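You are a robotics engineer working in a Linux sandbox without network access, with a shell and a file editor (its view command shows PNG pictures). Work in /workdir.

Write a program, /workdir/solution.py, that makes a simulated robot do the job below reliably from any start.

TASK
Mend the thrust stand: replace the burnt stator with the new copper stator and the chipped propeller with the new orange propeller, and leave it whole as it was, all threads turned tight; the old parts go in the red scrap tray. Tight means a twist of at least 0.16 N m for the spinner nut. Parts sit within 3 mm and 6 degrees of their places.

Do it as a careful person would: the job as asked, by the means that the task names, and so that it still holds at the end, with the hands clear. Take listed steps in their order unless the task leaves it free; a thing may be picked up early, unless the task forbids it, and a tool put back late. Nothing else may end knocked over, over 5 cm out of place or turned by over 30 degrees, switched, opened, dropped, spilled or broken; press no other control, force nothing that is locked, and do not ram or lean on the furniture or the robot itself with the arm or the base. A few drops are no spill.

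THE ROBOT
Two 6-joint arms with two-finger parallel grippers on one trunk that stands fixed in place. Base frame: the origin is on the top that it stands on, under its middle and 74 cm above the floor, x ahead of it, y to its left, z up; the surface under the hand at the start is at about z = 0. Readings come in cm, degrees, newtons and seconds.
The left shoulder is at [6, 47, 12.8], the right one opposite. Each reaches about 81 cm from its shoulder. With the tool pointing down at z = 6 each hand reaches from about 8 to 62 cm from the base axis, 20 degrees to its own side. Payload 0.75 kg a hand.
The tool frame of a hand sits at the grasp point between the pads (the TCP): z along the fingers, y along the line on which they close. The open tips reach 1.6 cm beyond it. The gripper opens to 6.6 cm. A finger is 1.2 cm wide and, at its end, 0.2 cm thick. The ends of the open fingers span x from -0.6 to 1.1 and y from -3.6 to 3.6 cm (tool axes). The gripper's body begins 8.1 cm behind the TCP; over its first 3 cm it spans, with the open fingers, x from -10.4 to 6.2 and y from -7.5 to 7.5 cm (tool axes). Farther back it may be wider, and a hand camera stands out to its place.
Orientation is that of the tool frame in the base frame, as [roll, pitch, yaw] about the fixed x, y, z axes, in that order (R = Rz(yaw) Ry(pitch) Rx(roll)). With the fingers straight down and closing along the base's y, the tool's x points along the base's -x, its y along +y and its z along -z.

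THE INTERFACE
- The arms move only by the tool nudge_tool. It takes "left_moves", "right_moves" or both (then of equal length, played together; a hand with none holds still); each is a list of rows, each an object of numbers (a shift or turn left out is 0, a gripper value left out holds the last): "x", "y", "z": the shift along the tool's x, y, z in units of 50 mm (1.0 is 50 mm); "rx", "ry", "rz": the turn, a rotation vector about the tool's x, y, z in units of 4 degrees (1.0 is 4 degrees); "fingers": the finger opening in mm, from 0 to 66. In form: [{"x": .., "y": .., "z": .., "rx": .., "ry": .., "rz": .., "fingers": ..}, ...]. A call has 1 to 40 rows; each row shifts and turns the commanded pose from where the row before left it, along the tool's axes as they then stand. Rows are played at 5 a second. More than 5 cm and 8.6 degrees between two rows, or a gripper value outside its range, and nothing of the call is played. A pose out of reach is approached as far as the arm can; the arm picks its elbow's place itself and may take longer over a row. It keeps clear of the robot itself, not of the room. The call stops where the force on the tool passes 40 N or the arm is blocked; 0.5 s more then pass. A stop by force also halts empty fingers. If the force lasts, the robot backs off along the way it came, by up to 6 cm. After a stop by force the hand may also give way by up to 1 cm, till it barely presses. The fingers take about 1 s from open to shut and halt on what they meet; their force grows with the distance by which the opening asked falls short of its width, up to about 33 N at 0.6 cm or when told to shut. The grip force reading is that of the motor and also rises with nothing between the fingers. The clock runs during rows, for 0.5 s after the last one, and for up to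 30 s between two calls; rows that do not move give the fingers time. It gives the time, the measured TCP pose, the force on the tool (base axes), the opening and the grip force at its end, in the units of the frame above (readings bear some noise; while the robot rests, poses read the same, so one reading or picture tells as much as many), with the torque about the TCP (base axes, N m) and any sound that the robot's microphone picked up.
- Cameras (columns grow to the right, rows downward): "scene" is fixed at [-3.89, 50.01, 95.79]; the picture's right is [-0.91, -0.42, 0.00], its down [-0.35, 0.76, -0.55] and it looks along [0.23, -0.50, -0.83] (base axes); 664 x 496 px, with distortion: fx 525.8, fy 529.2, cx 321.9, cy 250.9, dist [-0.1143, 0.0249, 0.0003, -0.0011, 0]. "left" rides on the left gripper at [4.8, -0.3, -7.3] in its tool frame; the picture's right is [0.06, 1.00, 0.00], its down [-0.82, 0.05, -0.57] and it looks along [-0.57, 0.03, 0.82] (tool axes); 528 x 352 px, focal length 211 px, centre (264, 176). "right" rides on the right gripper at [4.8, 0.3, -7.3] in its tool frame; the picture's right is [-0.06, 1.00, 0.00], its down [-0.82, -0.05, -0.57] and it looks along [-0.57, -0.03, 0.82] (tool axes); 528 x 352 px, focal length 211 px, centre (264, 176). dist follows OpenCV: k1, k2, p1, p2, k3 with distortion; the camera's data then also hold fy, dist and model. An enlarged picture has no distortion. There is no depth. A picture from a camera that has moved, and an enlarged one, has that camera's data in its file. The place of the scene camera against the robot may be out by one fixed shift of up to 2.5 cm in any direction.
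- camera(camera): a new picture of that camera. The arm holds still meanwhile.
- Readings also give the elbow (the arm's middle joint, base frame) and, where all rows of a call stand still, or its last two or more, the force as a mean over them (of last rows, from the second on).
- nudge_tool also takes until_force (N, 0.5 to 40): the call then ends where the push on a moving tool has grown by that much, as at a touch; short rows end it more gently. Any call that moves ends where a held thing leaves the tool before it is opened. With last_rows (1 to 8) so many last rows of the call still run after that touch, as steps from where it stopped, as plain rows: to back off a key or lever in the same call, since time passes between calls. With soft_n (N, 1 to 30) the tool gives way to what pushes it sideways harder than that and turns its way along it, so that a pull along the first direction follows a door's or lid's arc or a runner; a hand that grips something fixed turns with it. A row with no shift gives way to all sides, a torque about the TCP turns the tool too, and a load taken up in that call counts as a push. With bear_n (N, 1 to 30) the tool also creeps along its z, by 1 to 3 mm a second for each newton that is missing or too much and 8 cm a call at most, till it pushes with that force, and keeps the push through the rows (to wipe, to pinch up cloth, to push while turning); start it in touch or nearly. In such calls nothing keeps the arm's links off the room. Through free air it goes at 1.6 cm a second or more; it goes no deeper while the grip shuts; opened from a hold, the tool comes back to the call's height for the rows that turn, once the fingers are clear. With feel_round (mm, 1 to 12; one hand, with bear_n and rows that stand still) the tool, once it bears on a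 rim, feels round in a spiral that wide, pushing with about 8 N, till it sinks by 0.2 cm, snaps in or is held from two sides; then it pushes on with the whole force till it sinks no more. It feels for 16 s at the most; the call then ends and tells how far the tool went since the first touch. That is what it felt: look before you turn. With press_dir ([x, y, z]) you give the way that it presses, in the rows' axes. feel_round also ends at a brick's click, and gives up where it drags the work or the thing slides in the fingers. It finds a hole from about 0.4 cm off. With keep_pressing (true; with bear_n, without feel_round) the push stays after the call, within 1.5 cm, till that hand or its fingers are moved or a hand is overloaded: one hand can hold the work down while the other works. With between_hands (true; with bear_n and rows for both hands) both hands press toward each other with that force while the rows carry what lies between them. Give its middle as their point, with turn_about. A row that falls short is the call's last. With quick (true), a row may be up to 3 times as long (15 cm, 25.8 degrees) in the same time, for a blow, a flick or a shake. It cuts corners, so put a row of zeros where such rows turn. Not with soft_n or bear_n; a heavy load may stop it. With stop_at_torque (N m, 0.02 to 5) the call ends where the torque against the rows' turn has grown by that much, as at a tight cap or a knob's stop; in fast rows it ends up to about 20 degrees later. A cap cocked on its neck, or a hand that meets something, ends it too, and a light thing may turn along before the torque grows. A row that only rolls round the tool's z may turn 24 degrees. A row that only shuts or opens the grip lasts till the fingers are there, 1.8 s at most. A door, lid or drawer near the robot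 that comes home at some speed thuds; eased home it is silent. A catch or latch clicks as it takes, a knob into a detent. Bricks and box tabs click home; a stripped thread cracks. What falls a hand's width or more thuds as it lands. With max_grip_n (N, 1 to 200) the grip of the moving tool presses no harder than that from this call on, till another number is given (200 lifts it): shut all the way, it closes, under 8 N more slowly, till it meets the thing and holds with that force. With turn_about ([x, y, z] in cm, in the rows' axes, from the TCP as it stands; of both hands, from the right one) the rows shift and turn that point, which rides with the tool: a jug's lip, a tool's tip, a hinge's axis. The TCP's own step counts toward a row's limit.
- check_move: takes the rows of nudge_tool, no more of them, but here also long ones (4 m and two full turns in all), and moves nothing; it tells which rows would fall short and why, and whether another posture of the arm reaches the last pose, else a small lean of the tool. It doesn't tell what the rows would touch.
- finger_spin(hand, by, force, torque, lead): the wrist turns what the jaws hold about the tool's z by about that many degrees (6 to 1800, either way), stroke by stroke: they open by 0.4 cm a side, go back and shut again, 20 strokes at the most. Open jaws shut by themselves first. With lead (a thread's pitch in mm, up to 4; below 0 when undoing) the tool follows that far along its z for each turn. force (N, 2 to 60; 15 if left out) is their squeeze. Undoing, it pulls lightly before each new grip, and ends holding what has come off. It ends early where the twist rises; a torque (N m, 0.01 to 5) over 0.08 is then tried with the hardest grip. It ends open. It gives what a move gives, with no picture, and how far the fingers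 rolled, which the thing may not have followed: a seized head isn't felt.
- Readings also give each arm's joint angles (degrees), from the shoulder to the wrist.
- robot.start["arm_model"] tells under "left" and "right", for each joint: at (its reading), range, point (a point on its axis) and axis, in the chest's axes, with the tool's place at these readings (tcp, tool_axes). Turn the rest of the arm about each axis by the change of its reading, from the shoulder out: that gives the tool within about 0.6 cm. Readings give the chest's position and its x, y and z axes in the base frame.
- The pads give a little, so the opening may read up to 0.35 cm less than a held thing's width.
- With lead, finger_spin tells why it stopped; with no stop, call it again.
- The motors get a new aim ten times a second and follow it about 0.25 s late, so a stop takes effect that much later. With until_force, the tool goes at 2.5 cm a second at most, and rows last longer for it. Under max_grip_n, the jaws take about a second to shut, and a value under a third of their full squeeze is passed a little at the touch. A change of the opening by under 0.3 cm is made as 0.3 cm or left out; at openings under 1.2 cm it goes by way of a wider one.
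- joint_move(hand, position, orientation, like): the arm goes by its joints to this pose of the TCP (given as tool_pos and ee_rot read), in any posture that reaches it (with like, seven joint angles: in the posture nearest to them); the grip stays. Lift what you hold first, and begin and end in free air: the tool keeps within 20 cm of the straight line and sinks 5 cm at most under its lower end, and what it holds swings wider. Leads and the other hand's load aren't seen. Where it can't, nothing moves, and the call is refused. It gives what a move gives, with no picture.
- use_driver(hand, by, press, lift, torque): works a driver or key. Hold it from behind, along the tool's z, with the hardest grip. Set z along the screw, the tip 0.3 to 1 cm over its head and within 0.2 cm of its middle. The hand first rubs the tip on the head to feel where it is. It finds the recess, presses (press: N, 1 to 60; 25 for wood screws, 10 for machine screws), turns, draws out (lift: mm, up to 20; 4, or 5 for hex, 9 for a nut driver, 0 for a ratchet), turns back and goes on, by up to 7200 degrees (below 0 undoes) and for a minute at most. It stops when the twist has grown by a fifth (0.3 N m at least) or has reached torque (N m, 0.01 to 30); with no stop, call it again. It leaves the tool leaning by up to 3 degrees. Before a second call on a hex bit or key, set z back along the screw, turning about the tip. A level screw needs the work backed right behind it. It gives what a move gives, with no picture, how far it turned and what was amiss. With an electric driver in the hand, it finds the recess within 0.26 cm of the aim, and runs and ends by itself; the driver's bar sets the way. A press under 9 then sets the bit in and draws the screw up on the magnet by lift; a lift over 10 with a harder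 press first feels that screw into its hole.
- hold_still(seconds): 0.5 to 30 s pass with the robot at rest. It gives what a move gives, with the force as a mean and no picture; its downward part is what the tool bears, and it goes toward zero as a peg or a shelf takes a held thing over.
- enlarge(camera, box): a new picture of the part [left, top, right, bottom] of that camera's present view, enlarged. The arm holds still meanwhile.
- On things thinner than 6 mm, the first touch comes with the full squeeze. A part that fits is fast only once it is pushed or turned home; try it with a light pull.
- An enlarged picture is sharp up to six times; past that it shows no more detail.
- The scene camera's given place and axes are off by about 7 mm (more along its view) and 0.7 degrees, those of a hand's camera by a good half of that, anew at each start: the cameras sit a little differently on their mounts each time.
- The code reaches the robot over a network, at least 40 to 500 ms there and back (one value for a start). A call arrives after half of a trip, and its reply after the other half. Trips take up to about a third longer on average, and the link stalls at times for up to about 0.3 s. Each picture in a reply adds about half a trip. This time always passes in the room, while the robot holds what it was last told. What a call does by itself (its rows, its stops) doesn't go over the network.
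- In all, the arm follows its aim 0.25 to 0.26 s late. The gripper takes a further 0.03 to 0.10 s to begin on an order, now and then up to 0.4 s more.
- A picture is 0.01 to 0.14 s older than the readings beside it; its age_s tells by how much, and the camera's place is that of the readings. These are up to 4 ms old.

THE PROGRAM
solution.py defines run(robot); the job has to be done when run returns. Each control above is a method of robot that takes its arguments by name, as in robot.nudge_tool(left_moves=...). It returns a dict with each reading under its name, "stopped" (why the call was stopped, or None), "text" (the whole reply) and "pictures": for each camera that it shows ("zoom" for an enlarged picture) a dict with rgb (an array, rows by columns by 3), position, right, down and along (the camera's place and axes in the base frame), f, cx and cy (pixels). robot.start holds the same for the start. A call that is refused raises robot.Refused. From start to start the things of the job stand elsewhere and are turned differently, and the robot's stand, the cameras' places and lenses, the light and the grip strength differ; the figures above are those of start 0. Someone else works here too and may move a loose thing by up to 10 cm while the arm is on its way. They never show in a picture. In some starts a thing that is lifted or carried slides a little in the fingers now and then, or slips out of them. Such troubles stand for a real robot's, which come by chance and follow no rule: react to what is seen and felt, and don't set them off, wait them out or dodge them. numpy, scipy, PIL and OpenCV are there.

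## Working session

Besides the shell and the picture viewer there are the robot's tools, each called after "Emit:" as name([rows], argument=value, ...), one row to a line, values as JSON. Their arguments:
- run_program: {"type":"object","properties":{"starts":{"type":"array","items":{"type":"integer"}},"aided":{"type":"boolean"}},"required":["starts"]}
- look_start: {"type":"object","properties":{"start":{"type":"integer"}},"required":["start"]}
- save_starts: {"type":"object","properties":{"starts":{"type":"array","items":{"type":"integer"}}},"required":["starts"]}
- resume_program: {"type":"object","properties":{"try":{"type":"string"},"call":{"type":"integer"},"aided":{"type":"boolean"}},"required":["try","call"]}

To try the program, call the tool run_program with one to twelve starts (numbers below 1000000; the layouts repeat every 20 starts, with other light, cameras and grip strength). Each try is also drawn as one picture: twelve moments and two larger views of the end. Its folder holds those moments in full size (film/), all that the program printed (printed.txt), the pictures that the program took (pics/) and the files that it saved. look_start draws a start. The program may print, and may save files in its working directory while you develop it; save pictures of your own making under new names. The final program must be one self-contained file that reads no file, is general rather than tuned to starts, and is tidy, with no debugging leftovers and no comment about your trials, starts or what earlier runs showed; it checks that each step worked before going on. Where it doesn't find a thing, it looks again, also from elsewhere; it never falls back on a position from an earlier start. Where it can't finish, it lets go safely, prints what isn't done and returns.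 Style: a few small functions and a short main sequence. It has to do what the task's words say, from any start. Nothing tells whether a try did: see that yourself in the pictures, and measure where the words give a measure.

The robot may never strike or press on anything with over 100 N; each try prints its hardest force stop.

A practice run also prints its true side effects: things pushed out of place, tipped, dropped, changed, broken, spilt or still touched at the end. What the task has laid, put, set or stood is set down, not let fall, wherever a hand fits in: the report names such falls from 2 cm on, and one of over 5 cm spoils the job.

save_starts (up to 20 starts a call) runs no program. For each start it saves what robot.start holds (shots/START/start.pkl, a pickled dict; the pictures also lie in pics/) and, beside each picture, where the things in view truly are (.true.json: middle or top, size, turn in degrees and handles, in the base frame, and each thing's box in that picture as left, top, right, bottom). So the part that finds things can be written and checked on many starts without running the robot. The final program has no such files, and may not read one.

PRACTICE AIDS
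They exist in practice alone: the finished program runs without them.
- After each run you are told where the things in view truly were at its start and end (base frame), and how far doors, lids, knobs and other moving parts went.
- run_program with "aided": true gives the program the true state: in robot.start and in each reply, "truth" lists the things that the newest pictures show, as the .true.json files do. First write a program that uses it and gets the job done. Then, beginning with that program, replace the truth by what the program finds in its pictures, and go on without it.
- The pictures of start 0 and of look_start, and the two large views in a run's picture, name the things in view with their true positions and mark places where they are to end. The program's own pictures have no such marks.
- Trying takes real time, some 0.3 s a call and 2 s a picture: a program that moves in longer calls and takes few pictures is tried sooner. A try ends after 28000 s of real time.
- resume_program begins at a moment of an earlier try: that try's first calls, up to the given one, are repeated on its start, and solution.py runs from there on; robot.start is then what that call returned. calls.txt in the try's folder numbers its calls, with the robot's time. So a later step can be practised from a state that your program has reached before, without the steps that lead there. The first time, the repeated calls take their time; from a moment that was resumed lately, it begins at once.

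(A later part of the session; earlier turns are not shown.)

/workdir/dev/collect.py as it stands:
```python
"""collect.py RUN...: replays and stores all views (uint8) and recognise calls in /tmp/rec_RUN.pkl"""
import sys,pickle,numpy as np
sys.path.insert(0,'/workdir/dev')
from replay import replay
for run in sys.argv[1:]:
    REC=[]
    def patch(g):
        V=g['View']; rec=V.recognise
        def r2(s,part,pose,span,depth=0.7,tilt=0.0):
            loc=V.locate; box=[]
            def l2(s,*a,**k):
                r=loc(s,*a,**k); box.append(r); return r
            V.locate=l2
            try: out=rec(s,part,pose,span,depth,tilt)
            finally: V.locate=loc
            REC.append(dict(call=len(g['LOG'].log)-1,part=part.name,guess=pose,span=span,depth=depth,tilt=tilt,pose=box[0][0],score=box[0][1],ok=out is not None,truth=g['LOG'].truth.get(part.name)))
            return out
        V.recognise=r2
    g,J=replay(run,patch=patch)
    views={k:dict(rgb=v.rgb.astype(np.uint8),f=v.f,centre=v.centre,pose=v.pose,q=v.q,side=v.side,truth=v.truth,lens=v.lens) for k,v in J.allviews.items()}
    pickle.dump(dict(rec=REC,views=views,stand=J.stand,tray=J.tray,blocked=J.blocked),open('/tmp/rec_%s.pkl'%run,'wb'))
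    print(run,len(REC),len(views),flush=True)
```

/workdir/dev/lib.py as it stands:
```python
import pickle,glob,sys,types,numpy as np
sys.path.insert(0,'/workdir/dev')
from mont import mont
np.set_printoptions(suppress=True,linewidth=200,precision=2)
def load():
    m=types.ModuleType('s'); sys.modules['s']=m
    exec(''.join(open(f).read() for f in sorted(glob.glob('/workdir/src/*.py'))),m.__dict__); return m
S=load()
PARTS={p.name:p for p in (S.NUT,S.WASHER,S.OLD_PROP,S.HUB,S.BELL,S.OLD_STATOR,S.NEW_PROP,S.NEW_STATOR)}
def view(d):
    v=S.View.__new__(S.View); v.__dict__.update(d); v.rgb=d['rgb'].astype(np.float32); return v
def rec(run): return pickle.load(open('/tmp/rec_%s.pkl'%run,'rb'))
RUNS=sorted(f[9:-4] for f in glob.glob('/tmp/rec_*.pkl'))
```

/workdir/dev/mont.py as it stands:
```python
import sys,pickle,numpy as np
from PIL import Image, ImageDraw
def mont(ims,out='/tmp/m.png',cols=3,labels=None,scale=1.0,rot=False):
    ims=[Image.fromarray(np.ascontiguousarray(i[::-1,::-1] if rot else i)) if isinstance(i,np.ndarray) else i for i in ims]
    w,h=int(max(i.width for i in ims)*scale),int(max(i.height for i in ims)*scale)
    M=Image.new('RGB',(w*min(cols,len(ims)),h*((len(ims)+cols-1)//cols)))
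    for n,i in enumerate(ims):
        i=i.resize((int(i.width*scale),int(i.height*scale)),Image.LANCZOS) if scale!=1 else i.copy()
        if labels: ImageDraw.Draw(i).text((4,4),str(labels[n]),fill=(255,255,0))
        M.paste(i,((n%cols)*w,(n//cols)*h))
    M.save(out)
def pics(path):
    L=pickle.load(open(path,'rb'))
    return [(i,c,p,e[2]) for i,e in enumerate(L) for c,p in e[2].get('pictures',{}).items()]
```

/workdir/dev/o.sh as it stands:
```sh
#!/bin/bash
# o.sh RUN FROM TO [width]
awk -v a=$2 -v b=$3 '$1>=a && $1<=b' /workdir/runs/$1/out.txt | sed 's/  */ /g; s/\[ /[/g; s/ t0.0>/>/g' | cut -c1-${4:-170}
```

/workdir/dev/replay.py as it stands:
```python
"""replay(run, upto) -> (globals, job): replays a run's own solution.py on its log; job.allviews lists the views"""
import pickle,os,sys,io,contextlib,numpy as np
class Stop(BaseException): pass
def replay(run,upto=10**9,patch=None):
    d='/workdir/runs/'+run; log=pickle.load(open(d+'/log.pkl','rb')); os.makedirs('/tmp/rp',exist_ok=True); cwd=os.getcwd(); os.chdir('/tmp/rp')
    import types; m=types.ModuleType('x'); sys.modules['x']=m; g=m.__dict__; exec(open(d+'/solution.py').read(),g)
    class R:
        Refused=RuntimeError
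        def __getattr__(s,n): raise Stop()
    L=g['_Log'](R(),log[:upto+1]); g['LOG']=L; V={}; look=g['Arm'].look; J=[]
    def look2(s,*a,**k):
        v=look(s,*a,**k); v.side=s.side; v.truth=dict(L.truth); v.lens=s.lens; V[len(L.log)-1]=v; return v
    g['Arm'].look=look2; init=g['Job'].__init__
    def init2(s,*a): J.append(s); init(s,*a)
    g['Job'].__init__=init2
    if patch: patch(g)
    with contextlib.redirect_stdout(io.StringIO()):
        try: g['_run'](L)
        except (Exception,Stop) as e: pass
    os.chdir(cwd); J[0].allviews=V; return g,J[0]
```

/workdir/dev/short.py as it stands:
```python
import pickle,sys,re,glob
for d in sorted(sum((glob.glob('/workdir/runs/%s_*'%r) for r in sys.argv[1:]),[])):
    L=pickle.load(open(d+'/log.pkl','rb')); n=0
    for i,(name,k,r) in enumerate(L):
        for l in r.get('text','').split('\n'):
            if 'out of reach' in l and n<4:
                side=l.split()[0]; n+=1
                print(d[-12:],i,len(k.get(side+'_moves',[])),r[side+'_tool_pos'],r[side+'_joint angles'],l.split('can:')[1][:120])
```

```bash
cd /workdir; dev/o.sh 019_start113 140 200 190 | head -36; echo; dev/o.sh 019_start133 0 100 200 | head -20; echo;  dev/o.sh 019_start114 470 581 200 | grep -E "sight|plan|inspect" | head -12; python3 dev/short.py 019 | cut -c1-200
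```

```text
 140 shut_on spinner nut -> None at <[35.76 2.14 13.88] 153.6 t0.3> gap 2.48 F [-7.4, 10.6, -0.7] M -0.05
 141 roll -150 20 -> True q6 149.1 at <[35.66 2.04 13.95] 91.7 t0.4> gap 2.48 F [-2.8, 5.1, 5.4] M -0.03
 143 comes_off -> False at <[35.65 2.04 13.96] 91.9 t0.4> gap 2.48 F [3.0, -2.5, 6.6] M -0.03
 145 roll 150 -> True q6 -149.3 at <[35.91 2.21 13.90] 153.3 t0.3> gap 4.18 F [-6.5, 10.6, -4.0] M -0.02
 146 inspect spinner nut <[35.65 2.20 13.47] 0.2> 0.600 0.600 -> <[35.66 2.19 13.61] 0.2> score 0.56 truth [35.00 2.00 13.80] yaw -111.0 tilt 0
 149 settle <[35.57 2.23 15.71] 153.5> 0.250 0.100 -> None miss [-0.01 0.01 0.14] tilt 0.2 F [7.8, -10.8, 2.2]
 150 shut_on spinner nut -> None at <[35.75 2.13 14.38] 153.4 t0.3> gap 2.67 F [5.1, -8.0, -0.3] M -0.03
 151 roll -150 20 -> True q6 149.2 at <[35.67 2.02 14.51] 91.8 t0.9> gap 2.65 F [2.0, -3.7, -0.3] M -0.01
 153 comes_off -> False at <[35.66 2.03 14.52] 92.1 t1.1> gap 2.65 F [3.4, -4.6, -8.0] M 0.05
 155 roll 150 -> True q6 -149.0 at <[35.96 2.21 15.03] 153.6 t1.1> gap 4.15 F [8.8, -12.5, 3.8] M 0.0
 156 inspect spinner nut <[35.66 2.19 13.61] 0.2> 0.600 0.600 -> <[35.68 2.20 13.71] 0.2> score 0.54 truth [35.00 2.00 13.90] yaw -169.0 tilt 0
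 160 settle <[35.59 2.24 15.81] 153.5> 0.250 0.100 -> None miss [-0.06 -0.02 -0.11] tilt 0.3 F [3.4, -5.2, -0.2]
 161 shut_on spinner nut -> None at <[35.91 2.11 14.08] 153.7 t0.6> gap 2.65 F [4.4, -5.4, 0.5] M 0.02
 162 roll -150 20 -> True q6 149.7 at <[35.65 1.91 14.14] 92.3 t0.8> gap 2.64 F [0.5, -0.2, -0.5] M 0.02
 164 comes_off -> False at <[35.68 1.95 14.59] 92.6 t1.4> gap 2.64 F [1.5, 0.2, 2.0] M 0.0
 166 roll 150 -> True q6 -149.1 at <[35.94 2.11 14.30] 153.6 t0.8> gap 4.23 F [-3.7, 6.7, -2.0] M -0.02
 167 inspect spinner nut <[35.68 2.20 13.71] 0.2> 0.600 0.600 -> <[35.66 2.19 13.73] 0.2> score 0.55 truth [35.00 2.00 13.90] yaw 126.0 tilt 0
 169 settle <[35.57 2.23 15.83] 153.5> 0.250 0.100 -> None miss [0.03 0.08 -0.17] tilt 0.4 F [-7.0, 11.2, -4.7]
 170 shut_on spinner nut -> None at <[35.83 2.09 13.89] 153.6 t0.3> gap 2.52 F [3.8, -5.8, 7.3] M -0.03
 171 ! roll Lost('the spinner nut has slipped from the fingers')
 171 ! unscrew Lost('the spinner nut has slipped from the fingers')
 171 > find_again spinner nut t=333.1
 176 inspect spinner nut <[35.62 2.08 13.20] 0.2> 0.500 0.500 -> <[35.62 2.15 13.74] 0.2> score 0.59 truth [35.00 2.00 13.90] yaw 80.0 tilt 0
 176 confirm_on_shaft spinner nut -> True 
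 176 > unscrew t=
 182 roll 150 -> True q6 -149.6 at <[35.79 2.08 13.48] 152.9 t0.7> gap 4.15 F [3.2, -4.5, -0.8] M 0.06
 183 inspect spinner nut <[35.62 2.08 13.20] 0.2> 0.600 0.600 -> <[35.67 2.22 13.71] 0.2> score 0.56 truth [35.00 2.00 13.90] yaw 80.0 tilt 0
 185 settle <[35.58 2.26 15.81] 153.5> 0.250 0.100 -> None miss [0.03 -0.03 -0.03] tilt 0.3 F [0.7, -0.9, -4.9]
 186 shut_on spinner nut -> None at <[35.80 2.09 14.36] 153.7 t0.5> gap 2.55 F [-4.1, 6.2, -11.3] M 0.01
 187 roll -150 12 -> True q6 149.5 at <[35.60 1.91 14.79] 92.0 t1.0> gap 2.53 F [3.8, -5.6, 0.2] M -0.01
 189 roll 150 -> True q6 -149.4 at <[35.84 2.13 14.83] 153.1 t0.8> gap 4.23 F [3.3, -5.7, 0.3] M 0.0
 190 inspect spinner nut <[35.67 2.22 13.71] 0.2> 0.600 0.600 -> <[35.69 2.24 13.75] 0.2> score 0.53 truth [35.00 2.00 13.90] yaw 24.0 tilt 0
 193 settle <[35.60 2.29 15.85] 153.6> 0.250 0.100 -> None miss [-0.02 -0.01 -0.05] tilt 0.2 F [2.0, -3.0, 3.7]
 194 shut_on spinner nut -> None at <[35.80 2.14 14.10] 153.7 t0.2> gap 2.69 F [-0.6, -1.4, 7.2] M 0.01
 195 roll -150 20 -> True q6 149.1 at <[35.70 1.95 14.08] 91.6 t0.5> gap 2.69 F [5.7, -6.7, 13.2] M -0.04
 197 roll 150 -> True q6 -149.7 at <[35.89 2.19 13.79] 152.8 t0.5> gap 4.18 F [-3.6, 4.9, -1.7] M 0.0

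 0 > explore t=0.0
 5 find_fingers -> None 1.00 [-0.25 -0.05 0.15]
 23 find_fingers -> None 0.92 [0.17 -0.24 -0.06]
 29 find_fingers -> None 0.99 [0.17 -0.23 -0.07]
 58 calibrate left True -> None <[35.70 2.08 0.00] 0.2> views 8 err [-0.00 0.29 0.22 -1.01 -1.66 -0.99 0.00 -0.00 -0.13 0.01 0.28 -0.30 0.34 -0.29 -0.15]
 91 ! calibrate Failed('the right hand does not see the stand well enough')
 91 ! explore Failed('the right hand does not see the stand well enough')
 91 > withdraw t=

 472 sightings new orange propeller (view, view, view) <[19.41 -41.30 0.00] 0.0> -> (<[20.00 -49.50 0.00] 72.0>) 
 476 inspect new orange propeller <[20.00 -49.50 0.00] 72.0> 1.600 -> None score 0.09 truth [20.70 -49.00 0.05] yaw 71.0 tilt 0
 477 sightings new orange propeller (view) <[20.00 -49.50 0.00] 72.0> -> () 
 507 sightings new orange propeller [12] <[19.41 -41.30 0.00] 0.0> -> (<[20.00 -49.00 0.00] 72.0>) 
 510 inspect new orange propeller <[20.00 -49.00 0.00] 72.0> 1.600 -> None score 0.16 truth [20.70 -49.00 0.05] yaw 71.0 tilt 0
 511 sightings new orange propeller (view) <[20.00 -49.00 0.00] 72.0> -> () 
 543 sightings new orange propeller [12] <[19.41 -41.30 0.00] 0.0> -> (<[20.50 -48.00 0.00] 72.0>) 
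 546 inspect new orange propeller <[20.50 -48.00 0.00] 72.0> 1.600 -> None score 0.18 truth [20.70 -49.00 0.05] yaw 71.0 tilt 0
 547 sightings new orange propeller (view) <[20.50 -48.00 0.00] 72.0> -> () 
 575 sightings new orange propeller [12] <[19.41 -41.30 0.00] 0.0> -> (<[20.00 -49.00 0.00] 72.0>) 
 578 inspect new orange propeller <[20.00 -49.00 0.00] 72.0> 1.600 -> None score 0.20 truth [20.70 -49.00 0.05] yaw 71.0 tilt 0
 579 sightings new orange propeller (view) <[20.00 -49.00 0.00] 72.0> -> () 
019_start124 74 13 [2.96, -1.2, 23.88] [102.2, 22.3, 0.0, 59.7, -21.0, 94.1, 72.1]  row 12 (row 12: the arm would meet the robot's body; short by 0.8 cm and 0.0 degrees)
019_start124 75 3 [2.95, -1.27, 23.91] [102.1, 22.5, 0.0, 59.3, -21.0, 94.3, 71.8]  row 1 (row 1: the arm would meet the robot's body; short by 1.2 cm and 1.0 degrees)
```

```bash
cd /workdir && (echo 019_start133; echo 019_start114) | xargs -P2 -n1 python3 dev/collect.py; cat > /tmp/a.py <<'EOF'
import sys; sys.path.insert(0,'/workdir/dev')
from lib import *
R=rec('019_start133'); ks=[k for k in sorted(R['views']) if R['views'][k]['side']=='right' and k>50][:8]
ims=[R['views'][k]['rgb'] for k in ks]; lab=list(ks)
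R=rec('019_start114'); k0=[r['call'] for r in R['rec'] if not r['ok'] and 'orange' in r['part']][0]; ks=[k for k in sorted(R['views']) if k>=k0][:4]
ims+=[R['views'][k]['rgb'] for k in ks]; lab+=list(ks)
mont(ims,labels=lab,cols=4,scale=0.75)
EOF
python3 /tmp/a.py
```

```text
019_start133 0 43
019_start114 0 37Traceback (most recent call last):
  File "/tmp/a.py", line 5, in <module>
    R=rec('019_start114'); k0=[r['call'] for r in R['rec'] if not r['ok'] and 'orange' in r['part']][0]; ks=[k for k in sorted(R['views']) if k>=k0][:4]
                              ~~~~~~~~~~~~~~~~~~~~~~~~~~~~~~~~~~~~~~~~~~~~~~~~~~~~~~~~~~~~~~~~~~~~~~^^^
IndexError: list index out of range
```

View /tmp/m.png

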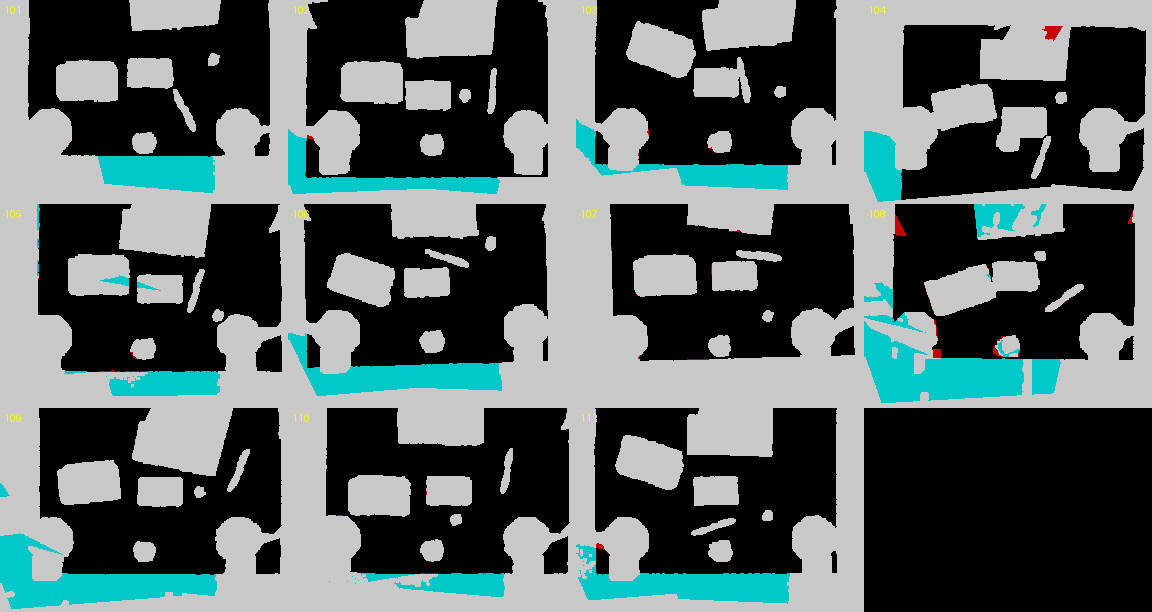

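```bash
cd /workdir; ls; ls runs | tail -5; wc -l src/*.py; cat src/a_base.py
```

```text
__pycache__
dev
out.txt
pics
runs
shots
solution.py
src
start0
019_start126
019_start127
019_start128
019_start133
019_start134
  331 src/a_base.py
  284 src/b_arm.py
  322 src/c_bench.py
  279 src/d_job.py
 1216 total
"""Mends the thrust stand: takes its stack apart, swaps stator and propeller, and builds it up again.

Lengths are in cm and angles in degrees. A pose is a 4 x 4 matrix; that of a part lies in the middle of its foot.
"""
from collections import Counter
from contextlib import suppress
from dataclasses import dataclass, replace
from functools import cached_property
from itertools import islice, product
from typing import Callable

import cv2
import numpy as np
from numpy.linalg import inv, norm
from scipy.optimize import least_squares, minimize


class Failed(Exception):
    """A step cannot be done."""


class Lost(Failed):
    """A part is not where it should be."""


class Stuck(Failed):
    """A hand does not get to where it should go."""


# ---------------------------------------------------------------- geometry

def frame(shift=(0, 0, 0), turn=(0, 0, 0)):
    T = np.eye(4)
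    T[:3, :3], T[:3, 3] = cv2.Rodrigues(np.radians(np.array(turn, float)))[0], shift
    return T


def turned(yaw):
    return frame(turn=(0, 0, yaw))


def raised(T, dz):
    return frame((0, 0, dz)) @ T


def turn_of(T):
    return np.degrees(cv2.Rodrigues(np.ascontiguousarray(T[:3, :3]))[0].ravel())


def heading(v):
    return np.degrees(np.arctan2(v[1], v[0]))


def carry(T, points):
    return np.asarray(points, float) @ T[:3, :3].T + T[:3, 3]


def unit(v):
    return v / (norm(v, axis=-1, keepdims=True) + 1e-9)


def apart(A, B):
    """Distance between two poses as seen from above."""
    return norm(A[:2, 3] - B[:2, 3])


def angle_between(A, B):
    return norm(turn_of(A @ inv(B)))


def pose_of(position, *axes):
    u, _, vt = np.linalg.svd(np.transpose(axes))
    T = frame(position)
    T[:3, :3] = u @ vt
    return T


# ---------------------------------------------------------------- colours

def ratio(rgb, a, b):
    return np.log((rgb[..., a] + 8) / (rgb[..., b] + 8))


def blue(rgb):
    return (ratio(rgb, 2, 0) > 0.45) & (ratio(rgb, 2, 1) > 0.15)


def green(rgb):
    return (ratio(rgb, 1, 0) > 0.4) & (ratio(rgb, 1, 2) > 0.05)


def red(rgb):
    return (ratio(rgb, 0, 1) > 0.55) & (ratio(rgb, 1, 2) < 0.3)


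def orange(rgb):
    return (ratio(rgb, 0, 1) > 0.25) & (ratio(rgb, 1, 2) > 0.35)


def copper(rgb):
    return (ratio(rgb, 0, 1) > 0.27) & (ratio(rgb, 1, 2) > 0.18)


def grey(rgb):
    return (abs(ratio(rgb, 0, 1)) < 0.3) & (abs(ratio(rgb, 1, 2)) < 0.35)


def dark(rgb):
    return grey(rgb) & (rgb.max(-1) < 110)


def bare(rgb):
    """The pixels of a picture that show the empty table: wide, even patches of the yellowest beige in it."""
    smooth = cv2.GaussianBlur(np.log(rgb + 12), (0, 0), 1.0)
    even = np.hypot(*np.gradient(smooth, axis=(0, 1))).max(-1) < 0.025
    tint, light = cv2.blur(np.dstack([ratio(rgb, 0, 1), ratio(rgb, 1, 2)]), (5, 5)), rgb.max(-1)
    beige = even & grey(rgb) & (light > 80) & (tint.sum(-1) > 0.05)
    if beige.sum() < 1000:
        return np.zeros_like(beige)
    beige &= abs(tint.sum(-1) - np.percentile(tint[beige].sum(-1), 80)) < 0.06
    alike = even & (norm(tint - np.median(tint[beige], axis=0), axis=-1) < 0.1) & (light > 0.5 * np.median(light[beige]))
    _, labels, stats, _ = cv2.connectedComponentsWithStats(alike.astype(np.uint8), connectivity=4)
    return alike & (stats[labels, cv2.CC_STAT_AREA] > 400)


# ---------------------------------------------------------------- shapes

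ALL, NEAR, FAR = (-180, 180), (-70, 70), (110, 250)  # arcs of a rim, counted from the side that faces the camera
PLATE = np.array([6.5, 10.5, 0.7])  # half width, half length and height of the stand's plate
TRAY, TRAY_FLOOR = np.array([8.5, 14.0, 3.0]), 0.4  # the same for the scrap tray, and the height of its floor
SHAFT_TOP = 14.2
SHAFT_RIMS = [(0.29, SHAFT_TOP, ALL), (0.4, 14.0, ALL)]
TUBE_TOP, THREAD_TOP, PITCH = 9.5, 14.0, 0.125


def joined(curves):
    return [np.vstack(c) for c in zip(*curves)]


def segment(a, b, n):
    a, b = np.array(a, float), np.array(b, float)
    return np.linspace(a, b, n + 2)[1:-1], np.tile(b - a, (n, 1))


def rim_outline(rims, eye):
    """Points and tangents of rims (radius, height, arc) round the z axis, for a camera at eye."""
    curves = []
    for r, z, (first, last) in rims:
        a = np.radians(heading(eye) + np.linspace(first, last, int((last - first) / 15 * (1 + r)), endpoint=False))
        curves.append((np.c_[r * np.cos(a), r * np.sin(a), z + 0 * a], np.c_[-np.sin(a), np.cos(a), 0 * a]))
    return joined(curves)


def dome_outline(eye):
    """The far contour of the spinner nut's dome."""
    t = np.sin(np.linspace(0, 1.5, 300))
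    r, z = 1.327 * (1 - t ** 1.9) ** 0.6, 1.39 + 2.01 * t
    a = np.radians(np.linspace(95, 265, 48))
    facing = np.gradient(z) * (norm(eye[:2]) * np.cos(a)[:, None] - r) - np.gradient(r) * (eye[2] - z)
    k, a = (facing > 0).argmax(1), a + np.radians(heading(eye))
    points = np.c_[r[k] * np.cos(a), r[k] * np.sin(a), z[k]]
    return points, np.gradient(points, axis=0)


def plate_outline(eye):
    corners = PLATE * [(1, 1, 1), (-1, 1, 1), (-1, -1, 1), (1, -1, 1), (1, 1, 1)]
    sides = []
    for a, b in zip(corners, corners[1:]):
        drop = [0, 0, PLATE[2] * (np.cross(b - a, eye - a)[2] < 0)]
        sides.append(segment(a - drop, b - drop, 50))
    return joined(sides)


def finger_outline(gap):
    corners = np.array([(1.09, 0.84, 0.18), (0.79, 0.18, 1.68), (0.79, 0, 1.68), (-0.19, 0, 1.65), (-1.11, 0.25, -0.85)])
    curves = []
    for s in (-1, 1):
        p = (corners + [0, gap / 2, 0]) * [1, s, 1]
        curves += [segment(*(p[i], p[i + 1])[::s], 12) for i in (0, 2, 3)]
    return joined(curves)


def bored(radius, height, bore, foot=True):
    """The rims of a chamfered disc with a hole."""
    rims = [(radius, height - 0.06, ALL), (radius - 0.06, height, NEAR), (bore, height - 0.06, ALL), (bore + 0.06, height, FAR)]
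    return rims + [(radius, 0.06, NEAR)] * foot


@dataclass(eq=False)
class Part:
    name: str
    seat: float  # height of its foot on the stand
    height: float
    width: float  # where the fingers take it
    grip: float  # height of the fingertips over its foot
    rims: list
    colour: Callable
    face: float  # a radius at which its top shows that colour
    fold: int = 0  # how often its looks repeat in a turn; 0 if it is plain
    marks: tuple = ()  # the radii at which that shows
    blade: float = 0.0  # how far it reaches along its x
    hollow: float = 0.0  # how far over its foot the hole for the shaft begins
    ledges: tuple = ()  # other heights at which its foot may come to rest on the shaft
    domed: bool = False

    def outline(self, eye):
        return joined([rim_outline(self.rims, eye)] + ([dome_outline(eye)] if self.domed else []))

    @property
    def half(self):
        """Half its extent along its x and y."""
        return np.array([max(self.blade, self.width / 2), self.width / 2])

    def spine(self, pose):
        """Points along the part as it lies at a pose."""
        return carry(pose, [(x, 0, self.height) for x in np.linspace(-self.blade, self.blade, int(self.blade) * 2 + 1)])


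NUT_RIMS = [(1.395, 1.37, (-80, 80)), (1.327, 1.39, (-80, 80)), (1.39, 0.05, NEAR)]
NUT = Part("spinner nut", 13.2, 3.4, 2.8, 0.45, NUT_RIMS, grey, 0.3, ledges=(THREAD_TOP,), domed=True)
WASHER = Part("red prop washer", 12.4, 0.7, 2.8, 0.2, bored(1.392, 0.7, 0.44), red, 0.9)
OLD_PROP = Part("chipped propeller", 11.3, 1.1, 2.0, 0.35, bored(0.994, 1.1, 0.44), dark, 0.75, 2, (4, 5, 6, 7, 8), blade=11.4)
HUB = Part("knurled drive hub", 10.1, 1.2, 2.4, 0.3, bored(1.193, 1.2, 0.44), grey, 0.8)
BELL = Part("motor bell", 6.8, 3.3, 5.2, 1.6, bored(2.585, 3.3, 0.44, False), green, 1.0, 6, (1.55, 1.7, 1.85), hollow=2.9)
OLD_STATOR = Part("burnt stator", 6.6, 2.4, 4.2, 1.0, bored(1.093, 2.4, 0.745, False), dark, 1.5, 12, ledges=(TUBE_TOP,))
NEW_PROP = replace(OLD_PROP, name="new orange propeller", colour=orange)
NEW_STATOR = replace(OLD_STATOR, name="new copper stator", colour=copper, marks=(1.4, 1.55, 1.7))


# ---------------------------------------------------------------- pictures

class View:
    """A picture of a hand camera, with the joint angles and the camera's pose at which it was taken."""

    def __init__(self, picture, q, pose):
        self.rgb, self.q, self.pose = picture["rgb"].astype(np.float32), q, pose
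        self.f, self.centre = picture["f"], np.array([picture["cx"], picture["cy"]]) - 0.5

    @cached_property
    def table(self):
        return bare(self.rgb)

    def project(self, points, pose=None):
        d = carry(inv(self.pose if pose is None else pose), points)
        return self.centre + self.f * d[..., :2] / np.maximum(d[..., 2:], 1e-3)

    def sample(self, uv, image=None):
        uv, image = uv.astype(np.float32), self.rgb if image is None else image.astype(np.float32)
        return cv2.remap(image, uv[..., 0], uv[..., 1], cv2.INTER_LINEAR)

    def shows(self, mask, points):
        """Whether a mask over the picture is set at these points of the room (rows by columns by 3)."""
        return self.sample(self.project(points), mask) > 0.5

    def edges(self, points, tangents, reach, test, pose):
        """The strongest edges that pass a colour test across an outline: its points, their pixels and the normals."""
        uv = self.project(points, pose)
        t = unit(self.project(points + 0.01 * tangents, pose) - uv)
        normal = np.stack([-t[:, 1], t[:, 0]], 1)
        s = np.arange(-reach - 3, reach + 3.01, 0.5)
        across = uv[:, None] + normal[:, None] * s[:, None]
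        line, within = self.sample(across), self.sample(across, np.ones(self.rgb.shape[:2])) > 0.99
        inner, outer = line[:, :-12], line[:, 12:]
        slope = ((line[:, 7:-5] - line[:, 5:-7]) * unit(outer - inner)).sum(-1)
        score = slope * (test(inner, outer) & within[:, :-12] & within[:, 12:])
        i, k = np.arange(len(uv)), np.clip(score.argmax(1), 1, score.shape[1] - 2)
        a, b, c = slope[i, k - 1], slope[i, k], slope[i, k + 1]
        ok = (score[i, k] > 8) & (b >= a) & (b >= c)
        found = uv + normal * (s[k + 6] + 0.25 * (a - c) / np.minimum(a - 2 * b + c, -1e-6))[:, None]
        return points[ok], found[ok], normal[ok]

    def misfit(self, edges, pose):
        points, found, normal = edges
        return ((self.project(points, pose) - found) * normal).sum(1)

    def fit_camera(self, pose, outline, test, spread):
        """The camera's pose that lays an outline on the picture's edges, and those edges (None if too few fit)."""
        x = np.zeros(6)
        moved = lambda x: pose @ frame(x[:3], x[3:])
        for reach in (40, 25, 12, 6, 3, 2):
            edges = self.edges(*outline(moved(x)[:3, 3]), reach, test, moved(x))
            x = least_squares(lambda x: np.r_[self.misfit(edges, moved(x)), 0.5 * x / spread], x, loss="cauchy", f_scale=reach / 4).x
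        fits = len(edges[0]) >= 45 and np.median(abs(self.misfit(edges, moved(x)))) < 0.5
        return moved(x), edges if fits else None

    def edge_field(self, sigma):
        """The edges' directions as doubled angles, each weighted by how much it stands out from its surroundings."""
        gy, gx = np.gradient(cv2.GaussianBlur(self.rgb, (0, 0), sigma) * sigma, axis=(0, 1))
        xx, yy, xy = (gx * gx).sum(-1), (gy * gy).sum(-1), (gx * gy).sum(-1)
        around = xx + yy + 2 * cv2.GaussianBlur(xx + yy, (0, 0), 2 * sigma + 2) + 6
        return (1.6 * np.dstack([xx - yy, 2 * xy]) / around[..., None]).astype(np.float32)

    def agreement(self, field, curve, pose, shifts=np.zeros((1, 3))):
        """How well an outline at a pose follows the picture's edges, for each shift of it."""
        points = carry(pose, curve[0])
        t = unit(self.project(carry(pose, curve[0] + 0.01 * unit(curve[1]))) - self.project(points))
        expected = np.c_[t[:, 1] ** 2 - t[:, 0] ** 2, -2 * t[:, 0] * t[:, 1]]
        return (self.sample(self.project(points + shifts[:, None]), field) * expected).sum(-1).mean(1)

    def locate(self, outline, pose, span, depth=0.7, tilt=0.0):
        """The pose near a guess at which an outline fits best, and a score; tilt is how far it may well lean."""
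        pixels = self.f / norm(pose[:3, 3] - self.pose[:3, 3])
        for step in (max(0.08, span / 20), 0.025):
            curve = outline(carry(inv(pose), self.pose[:3, 3]))
            middle = frame(curve[0].mean(0))
            axes = np.array([pose[:3, 0], pose[:3, 1], 3 * unit((pose @ middle)[:3, 3] - self.pose[:3, 3])])
            field, across = self.edge_field(max(0.7, 0.45 * step * pixels)), np.arange(-span, span + 0.01, step)
            shifts = np.array(list(product(across, across, np.arange(-depth / 3, depth / 3 + 0.01, step)))) @ axes
            pose = frame(shifts[self.agreement(field, curve, pose, shifts).argmax()]) @ pose
            span, depth = 2 * step, min(depth, 0.45)
        moved = lambda x: frame(0.02 * x[:3] @ axes) @ pose @ middle @ frame(turn=(*x[3:] * tilt, 0)) @ inv(middle)
        cost = lambda x: 0.002 * x[3:] @ x[3:] - self.agreement(field, curve, moved(x))[0]
        best = minimize(cost, np.zeros(5), method="Nelder-Mead", options=dict(initial_simplex=np.eye(6, 5, -1), xatol=0.05))
        return moved(best.x), -best.fun

    def circles(self, colour, pose, radii, z):
        """Where circles round a pose show a colour: the share of the radii, for each degree."""
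        a = np.radians(np.arange(360))
        points = np.array([np.c_[r * np.cos(a), r * np.sin(a), z + 0 * a] for r in radii])
        return self.shows(colour(self.rgb), carry(pose, points)).mean(0)

    def twist(self, part, pose):
        """By how much a part is turned against a pose, as far as its looks tell."""
        share = self.circles(part.colour, pose, part.marks, part.height - (0.55 if part.blade else 0.05))
        return np.angle(share @ np.exp(1j * part.fold * np.radians(np.arange(360))), deg=True) / part.fold

    def recognise(self, part, pose, span, depth, tilt, least):
        """The pose of a part near a guess, or None unless its shape scores this at least and its colour bears it out."""
        pose, score = self.locate(part.outline, pose, span, depth, tilt)
        coloured = self.circles(part.colour, pose, [part.face], part.height - 0.05).mean()
        return pose if score > least and coloured > 0.25 else None
```

```bash
cd /workdir; cat src/b_arm.py
```

```text
# ---------------------------------------------------------------- the arms

TIP = np.array([0.25, 0.0, 1.65])  # the middle between the fingertips, in the tool frame
PLAY = np.array([0.13, 0.9, 0.4, 0.1, 0.17, 0.1])  # how far each joint trails its command
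LOW, HIGH = np.array([-170, -70, 27, -120, 15, -168]), np.array([170, 66, 168, 120, 122, 168])
UPPER_ARM, UPRIGHT = 30.6, -11.3  # its length, and the shoulder's angle at which it stands straight up
CRUISE = 18.5  # height of the fingertips on their way
POLE = np.array([(4.5 - 0.33 * z, 0, z) for z in range(9, 60, 2)])  # the middle of the robot's trunk


def tool_at(tips, yaw, lean=0.0):
    """The tool's pose with the fingertips at a point; the camera looks along yaw and the fingers lean that way."""
    return frame(tips, (0, 0, yaw)) @ frame(turn=(0, 180 - lean, 0)) @ frame(-TIP)


def rows_for(step):
    """The rows for a step of the tool: one, or as many as the limits of a row demand."""
    n = int(max(norm(step[:3, 3]) / 4.8, norm(turn_of(step)) / 8.3)) + 1
    knots = [frame(step[:3, 3] * i / n, turn_of(step) * i / n) for i in range(n + 1)]
    steps = [inv(a) @ b for a, b in zip(knots, knots[1:])]
    return [dict(zip(("x", "y", "z", "rx", "ry", "rz"), np.r_[s[:3, 3] / 5, turn_of(s) / 4].tolist())) for s in steps]


def stated_pose(picture):
    return pose_of(picture["position"], picture["right"], picture["down"], picture["along"])


class Arm:
    """An arm with its camera. Its poses are true ones, as far as calibrate has found the errors of the readings."""

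    def __init__(self, robot, side):
        self.robot, self.side, self.sign = robot, side, 1 if side == "left" else -1
        model, chest, used = robot.start["arm_model"][side], np.array(robot.start["chest position"]), [0, 1, 3, 4, 5, 6]
        self.zero, self.points = np.array(model["at"])[used], np.array(model["point"])[used] + chest
        self.axes, self.shoulder = unit(np.array(model["axis"])[used]), self.points[1]
        self.home = pose_of(model["tcp"] + chest, *model["tool_axes"])
        self.bias, self.bias_equations = np.zeros(3), [np.c_[0.3 * np.eye(3), np.zeros(3)]]
        self.read(robot.start)
        self.aim, self.way = self.q, np.zeros(6)
        self.mount = self.lens = inv(self.forward(self.q)[0]) @ stated_pose(robot.start["pictures"][side])
        self.error, self.plate_views = np.zeros(15), []
        self.fingers_seen = 0.0  # the share of the fingers' outline that bears out the lens's pose on the hand
        self.elbow_room = 3.5  # how far the elbow may swing out sideways past the shoulder
        self.part = self.held = None  # the part in the fingers and its pose in the tool frame

    # kinematics

    def forward(self, q):
        """The tool's pose as it is read at these joint angles, and its Jacobian."""
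        T, axes, points = np.eye(4), [], []
        for axis, point, angle in zip(self.axes, self.points, q - self.zero):
            axes.append(T[:3, :3] @ axis)
            points.append(carry(T, point))
            joint = frame(turn=axis * angle)
            joint[:3, 3] = point - joint[:3, :3] @ point
            T = T @ joint
        T = T @ self.home
        return T, np.vstack([np.radians(np.cross(axes, T[:3, 3] - points)).T, np.transpose(axes)])

    def inverse(self, T, q):
        for _ in range(25):
            now, J = self.forward(q)
            miss = np.r_[T[:3, 3] - now[:3, 3], turn_of(T @ inv(now))]
            if abs(miss).max() < 1e-3:
                return (q + 180) % 360 - 180
            step = np.linalg.solve(J.T @ J + 1e-5 * np.eye(6), J.T @ miss)
            q = q + step / max(1, abs(step[:5]).max() / 20)
        return None

    def swing(self, T):
        """Maps the fixed shift between the readings of the tool and of its camera to its effect at a pose."""
        return np.eye(3) - T[:3, :3] @ self.home[:3, :3].T

    def read(self, reply):
        roll, pitch, yaw = reply[self.side + "_ee_rot"]
        T = frame(reply[self.side + "_tool_pos"], (0, 0, yaw)) @ frame(turn=(0, pitch, 0)) @ frame(turn=(roll, 0, 0))
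        joints = np.delete(reply[self.side + "_joint angles"], 2)
        q = self.inverse(frame(self.swing(T) @ self.bias) @ T, joints)
        self.q, self.gap, self.reply = joints if q is None else q, reply[self.side + "_finger_gap"], reply

    def camera_at(self, q, error=None):
        """The camera's true pose; the error holds offsets of the joints, of the arm's foot and of the camera's mount."""
        e = self.error if error is None else error
        return frame(e[6:9]) @ self.forward(q + e[:6])[0] @ self.lens @ frame(e[9:12], e[12:])

    def pose(self, q=None):
        return self.camera_at(self.q if q is None else q) @ inv(self.lens)

    def load(self):
        """The pose of the part in the fingers."""
        return self.pose() @ self.held

    def joints_for(self, T, near=None):
        e = self.error
        if near is None:
            out = heading(T[:3, 3] - self.shoulder)
            near = np.array([-self.sign * out, 15, 80, 0, 85, self.sign * (heading(-T[:3, 0]) - out)])
        q = self.inverse(frame(-e[6:9]) @ T @ self.lens @ inv(self.lens @ frame(e[9:12], e[12:])), near)
        return None if q is None else q - e[:6]

    def reach(self, T, swinging=False):
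        """The joint angles for a pose, or None if it is out of reach; if swinging, the elbow needs room all round."""
        q = self.joints_for(T) if norm(carry(T, (0, 0, -20)) - self.shoulder) < 63 else None
        if q is None or (q < LOW).any() or (q > HIGH).any():
            return None
        behind = UPPER_ARM * np.sin(np.radians(UPRIGHT - q[1]))
        return q if behind * (1 if swinging else max(0, np.sin(np.radians(q[0])))) < self.elbow_room else None

    def gate(self, T, within=np.inf):
        """A pose lifted to the height for travelling, and drawn in or pushed out as far as the reach demands."""
        tips = carry(T, TIP)
        back, up = (self.shoulder - tips) * [1, 1, 0], [0, 0, max(0, CRUISE - tips[2])]
        wanted = max(0, norm(back) - within)
        gates = (frame(d * unit(back) + up) @ T for d in sorted(range(-24, 45), key=lambda d: abs(d - wanted)))
        return next((gate for gate in gates if self.reach(gate, swinging=True) is not None), frame(up) @ T)

    def path_to(self, T, step):
        """Joint angles along the way to a pose, which curves round the shoulder."""
        start, end = self.pose(), self.joints_for(T)
        if end is None:
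            raise Stuck("the %s hand cannot reach its goal" % self.side)
        n = int(max(norm(T[:3, 3] - start[:3, 3]) / step, abs(end - self.q).max() / 5, norm(turn_of(T @ inv(start))) / 5)) + 1
        a, b = (complex(*(P[:3, 3] - self.shoulder)[:2]) for P in (start, T))
        path = []
        for s in np.arange(1, n + 1) / n:
            q, out = self.q + s * (end - self.q), a * (b / a) ** s
            between = self.pose(q)
            between[:3, 3] = *(self.shoulder[:2] + [out.real, out.imag]), start[2, 3] + s * (T[2, 3] - start[2, 3])
            exact = self.joints_for(between, q)
            path.append(q if exact is None else np.clip(exact, LOW - 4, HIGH + 3))
        return path

    # motion

    def nudge(self, rows, **options):
        """Plays rows and tells whether they ran to their end."""
        for first in range(0, len(rows), 40):
            self.read(self.robot.nudge_tool(**{self.side + "_moves": rows[first:first + 40]}, **options))
            halted = self.reply["stopped"] or "out of reach" in self.reply["text"]
            if halted:
                self.aim, self.way = self.q, np.zeros(6)
                break
        if self.part and self.gap < self.part.width - 0.6:
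            part, self.part = self.part, None
            raise Lost("the %s has slipped from the fingers" % part.name)
        return not halted

    def follow(self, path, free=True):
        """Leads each joint along a path by its play. Through free air, what it falls short is made up next time."""
        rows, last = [], self.q
        for q in path:
            moved = abs(q - last) > 0.02 + PLAY / 4
            self.way, last = np.where(moved, np.sign(q - last), self.way), np.where(moved, q, last)
            aim = q + PLAY * self.way
            rows += rows_for(inv(self.forward(self.aim)[0]) @ self.forward(aim)[0])
            self.aim = aim
        done = self.nudge(rows)
        if done and free:
            self.aim = self.aim - np.clip(path[-1] - self.q, -1, 1)
        return done

    def move(self, T, step=2.0, free=True):
        return self.follow(self.path_to(T, step), free)

    def dip(self, dz, free=True):
        """Moves the tool a little up or down by the shoulder alone, while friction holds the other joints in line."""
        turn, n = np.eye(6)[1] * dz / self.forward(self.q)[1][2, 1], int(abs(dz) / 0.15) + 1
        self.way = np.zeros(6)
        return self.follow([self.q + turn * (i + 1) / n for i in range(n)], free)

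    def settle(self, T, within=0.15, sideways=0.08):
        """Comes down on a pose, then trims the height by the shoulder and what is left sideways by the wrist."""
        if (self.pose() - T)[2, 3] > 0.8:
            self.move(raised(T, 0.5), 0.5)
        going = self.move(T, 0.1)
        for _ in range(9):
            miss = carry(T, TIP) - carry(self.pose(), TIP)
            if not going or (abs(miss[2]) < within and norm(miss[:2]) < sideways and angle_between(self.pose(), T) < 2):
                break
            if norm(miss[:2]) > max(0.4, sideways) or angle_between(self.pose(), T) > 2:
                going = self.move(T, 0.2)
            elif abs(miss[2]) > within:
                going = self.dip(miss[2])
            else:
                turn = 0.8 * np.linalg.solve(self.forward(self.q)[1][:2, 3:5], miss[:2])
                going = self.follow([self.q + s * np.r_[0, 0, 0, turn, 0] for s in (0.5, 1)])
        if norm(carry(T, TIP) - carry(self.pose(), TIP)) > 1.2:
            raise Stuck("the %s hand does not get down to its goal" % self.side)

    def travel(self, T):
        """Goes up, across and down to a pose; near the trunk it draws in before it swings or turns."""
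        stops = [T]
        if apart(self.pose(), T) > 1.5 or angle_between(self.pose(), T) > 10:
            start, end = self.gate(self.pose()), self.gate(T)
            stops, line = [start, end, T], np.linspace(start[:2, 3], end[:2, 3], 21)
            if norm(line - POLE[5, :2], axis=1).min() < 18 and (apart(start, end) > 8 or angle_between(start, end) > 30):
                stops[1:1] = [self.gate(start, 29), self.gate(end, 29)]
        for stop in stops:
            if norm((self.pose() - stop)[:3, 3]) > 0.7 or angle_between(self.pose(), stop) > 3:
                if not (self.move(stop) or norm((self.pose() - stop)[:3, 3]) < 2.5 or self.move(stop)):
                    raise Stuck("the %s hand is stopped on its way" % self.side)

    def park(self):
        T = self.gate(tool_at((32, 38 * self.sign, 24), 0))
        if apart(self.pose(), T) > 3:
            self.travel(T)

    def roll(self, to, pace=20, **options):
        """Turns the last joint alone, by pace degrees a row, to an angle counted clockwise from its middle."""
        angle = to + self.sign * self.aim[5]
        n = int(abs(angle) / pace) + 1
        self.aim = np.r_[self.aim[:5], -self.sign * to]
        return self.nudge([{"rz": float(angle / n / 4)}] * n, **options)

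    def fingers(self, gap):
        self.part = None
        rows = [{"fingers": float(np.clip(10 * gap, 0, 66))}, {}]
        if not self.nudge(rows):
            self.nudge(rows)

    def shut_on(self, part):
        """Shuts the fingers and checks that they have met something as wide as the part."""
        self.fingers(0)
        if not -0.5 < self.gap - part.width < 0.05:
            self.fingers(part.width + 1.6)
            raise Lost("the fingers have missed the %s" % part.name)
        self.part = part

    # sight

    def look(self, points=None, margin=0.0):
        """A view of all that the camera sees, or enlarged so as to show these points with a margin round them."""
        if points is None:
            picture = self.robot.camera(camera=self.side)["pictures"][self.side]
        else:
            whole = View(self.robot.start["pictures"][self.side], self.q, self.camera_at(self.q))
            size = np.array(whole.rgb.shape[1::-1])
            uv = np.clip(whole.project(points), 0, size)
            pad = margin * whole.f / max(3, carry(inv(whole.pose), points)[:, 2].mean())
            half = size * np.clip(((np.ptp(uv, axis=0) / 2 + pad) / size).max(), 1 / 12, 1 / 2)
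            middle = np.clip((uv.min(0) + uv.max(0)) / 2, half, size - half)
            box = np.r_[middle - half, middle + half].round().astype(int).tolist()
            picture = self.robot.enlarge(camera=self.side, box=box)["pictures"]["zoom"]
        T = stated_pose(picture) @ inv(self.mount)
        self.bias_equations.append(np.c_[self.swing(T), T[:3, 3] - self.reply[self.side + "_tool_pos"]])
        equations = np.vstack(self.bias_equations)
        self.bias = np.linalg.lstsq(equations[:, :3], equations[:, 3], rcond=None)[0]
        q = self.inverse(T, self.q)
        self.q = self.q if q is None else q
        return View(picture, self.q, self.camera_at(self.q))

    def look_at(self, part, pose, margin):
        return self.look(carry(pose, part.outline(carry(inv(pose), self.camera_at(self.q)[:3, 3]))[0]), margin)

    def find_fingers(self):
        """Learns from the fingers' outline how the camera truly sits on the hand, if they stand out better than before."""
        self.fingers(4.4)
        outline, lens = finger_outline(self.gap), self.mount
        against_light = lambda inner, outer: (inner.max(-1) < 100) & (outer.max(-1) > inner.max(-1) + 35)
        for margin in (5, 1):
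            view = self.look(carry(self.camera_at(self.q) @ inv(lens), outline[0]), margin)
            lens, edges = view.fit_camera(lens, lambda eye: outline, against_light, np.repeat([0.5, 0.15], 3))
        share = 0 if edges is None else len(edges[0]) / len(outline[0])
        if share > self.fingers_seen and norm((lens - self.mount)[:3, 3]) < 1.8 and angle_between(lens, self.mount) < 2.5:
            self.lens, self.fingers_seen = lens, share
        self.fingers(6.6)

    def calibrate(self, view, seen, stand, loose):
        """Fits the errors of the readings to one more view of the stand's plate, which it shows near the pose seen.

        Returns the stand's pose, which is fitted along with them if loose."""
        against_table = lambda inner, outer: blue(inner) & grey(outer) & (ratio(outer, 2, 0) < 0.15) & (outer[..., 0] > inner[..., 0] + 25)
        edges = view.fit_camera(inv(seen) @ view.pose, plate_outline, against_table, np.repeat([1.0, 3.0], 3))[1]
        if edges is None:
            return stand
        self.plate_views.append((view, edges))
        spread = np.r_[1 if loose else 2, 1, 1, 3, 3, 3, [0.5 if loose else 2] * 2, 1, [0.15] * 3, [0.3] * 3, [10 if loose else 1e-3] * 3]
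        moved = lambda x: stand @ frame((*x[15:17], 0), (0, 0, x[17]))
        misfit = lambda x: np.concatenate([v.misfit(e, inv(moved(x)) @ self.camera_at(v.q, x[:15])) for v, e in self.plate_views] + [x / spread])
        x = least_squares(misfit, np.r_[self.error, 0, 0, 0], loss="soft_l1", x_scale=spread, max_nfev=25).x
        self.error = x[:15]
        return moved(x)
```

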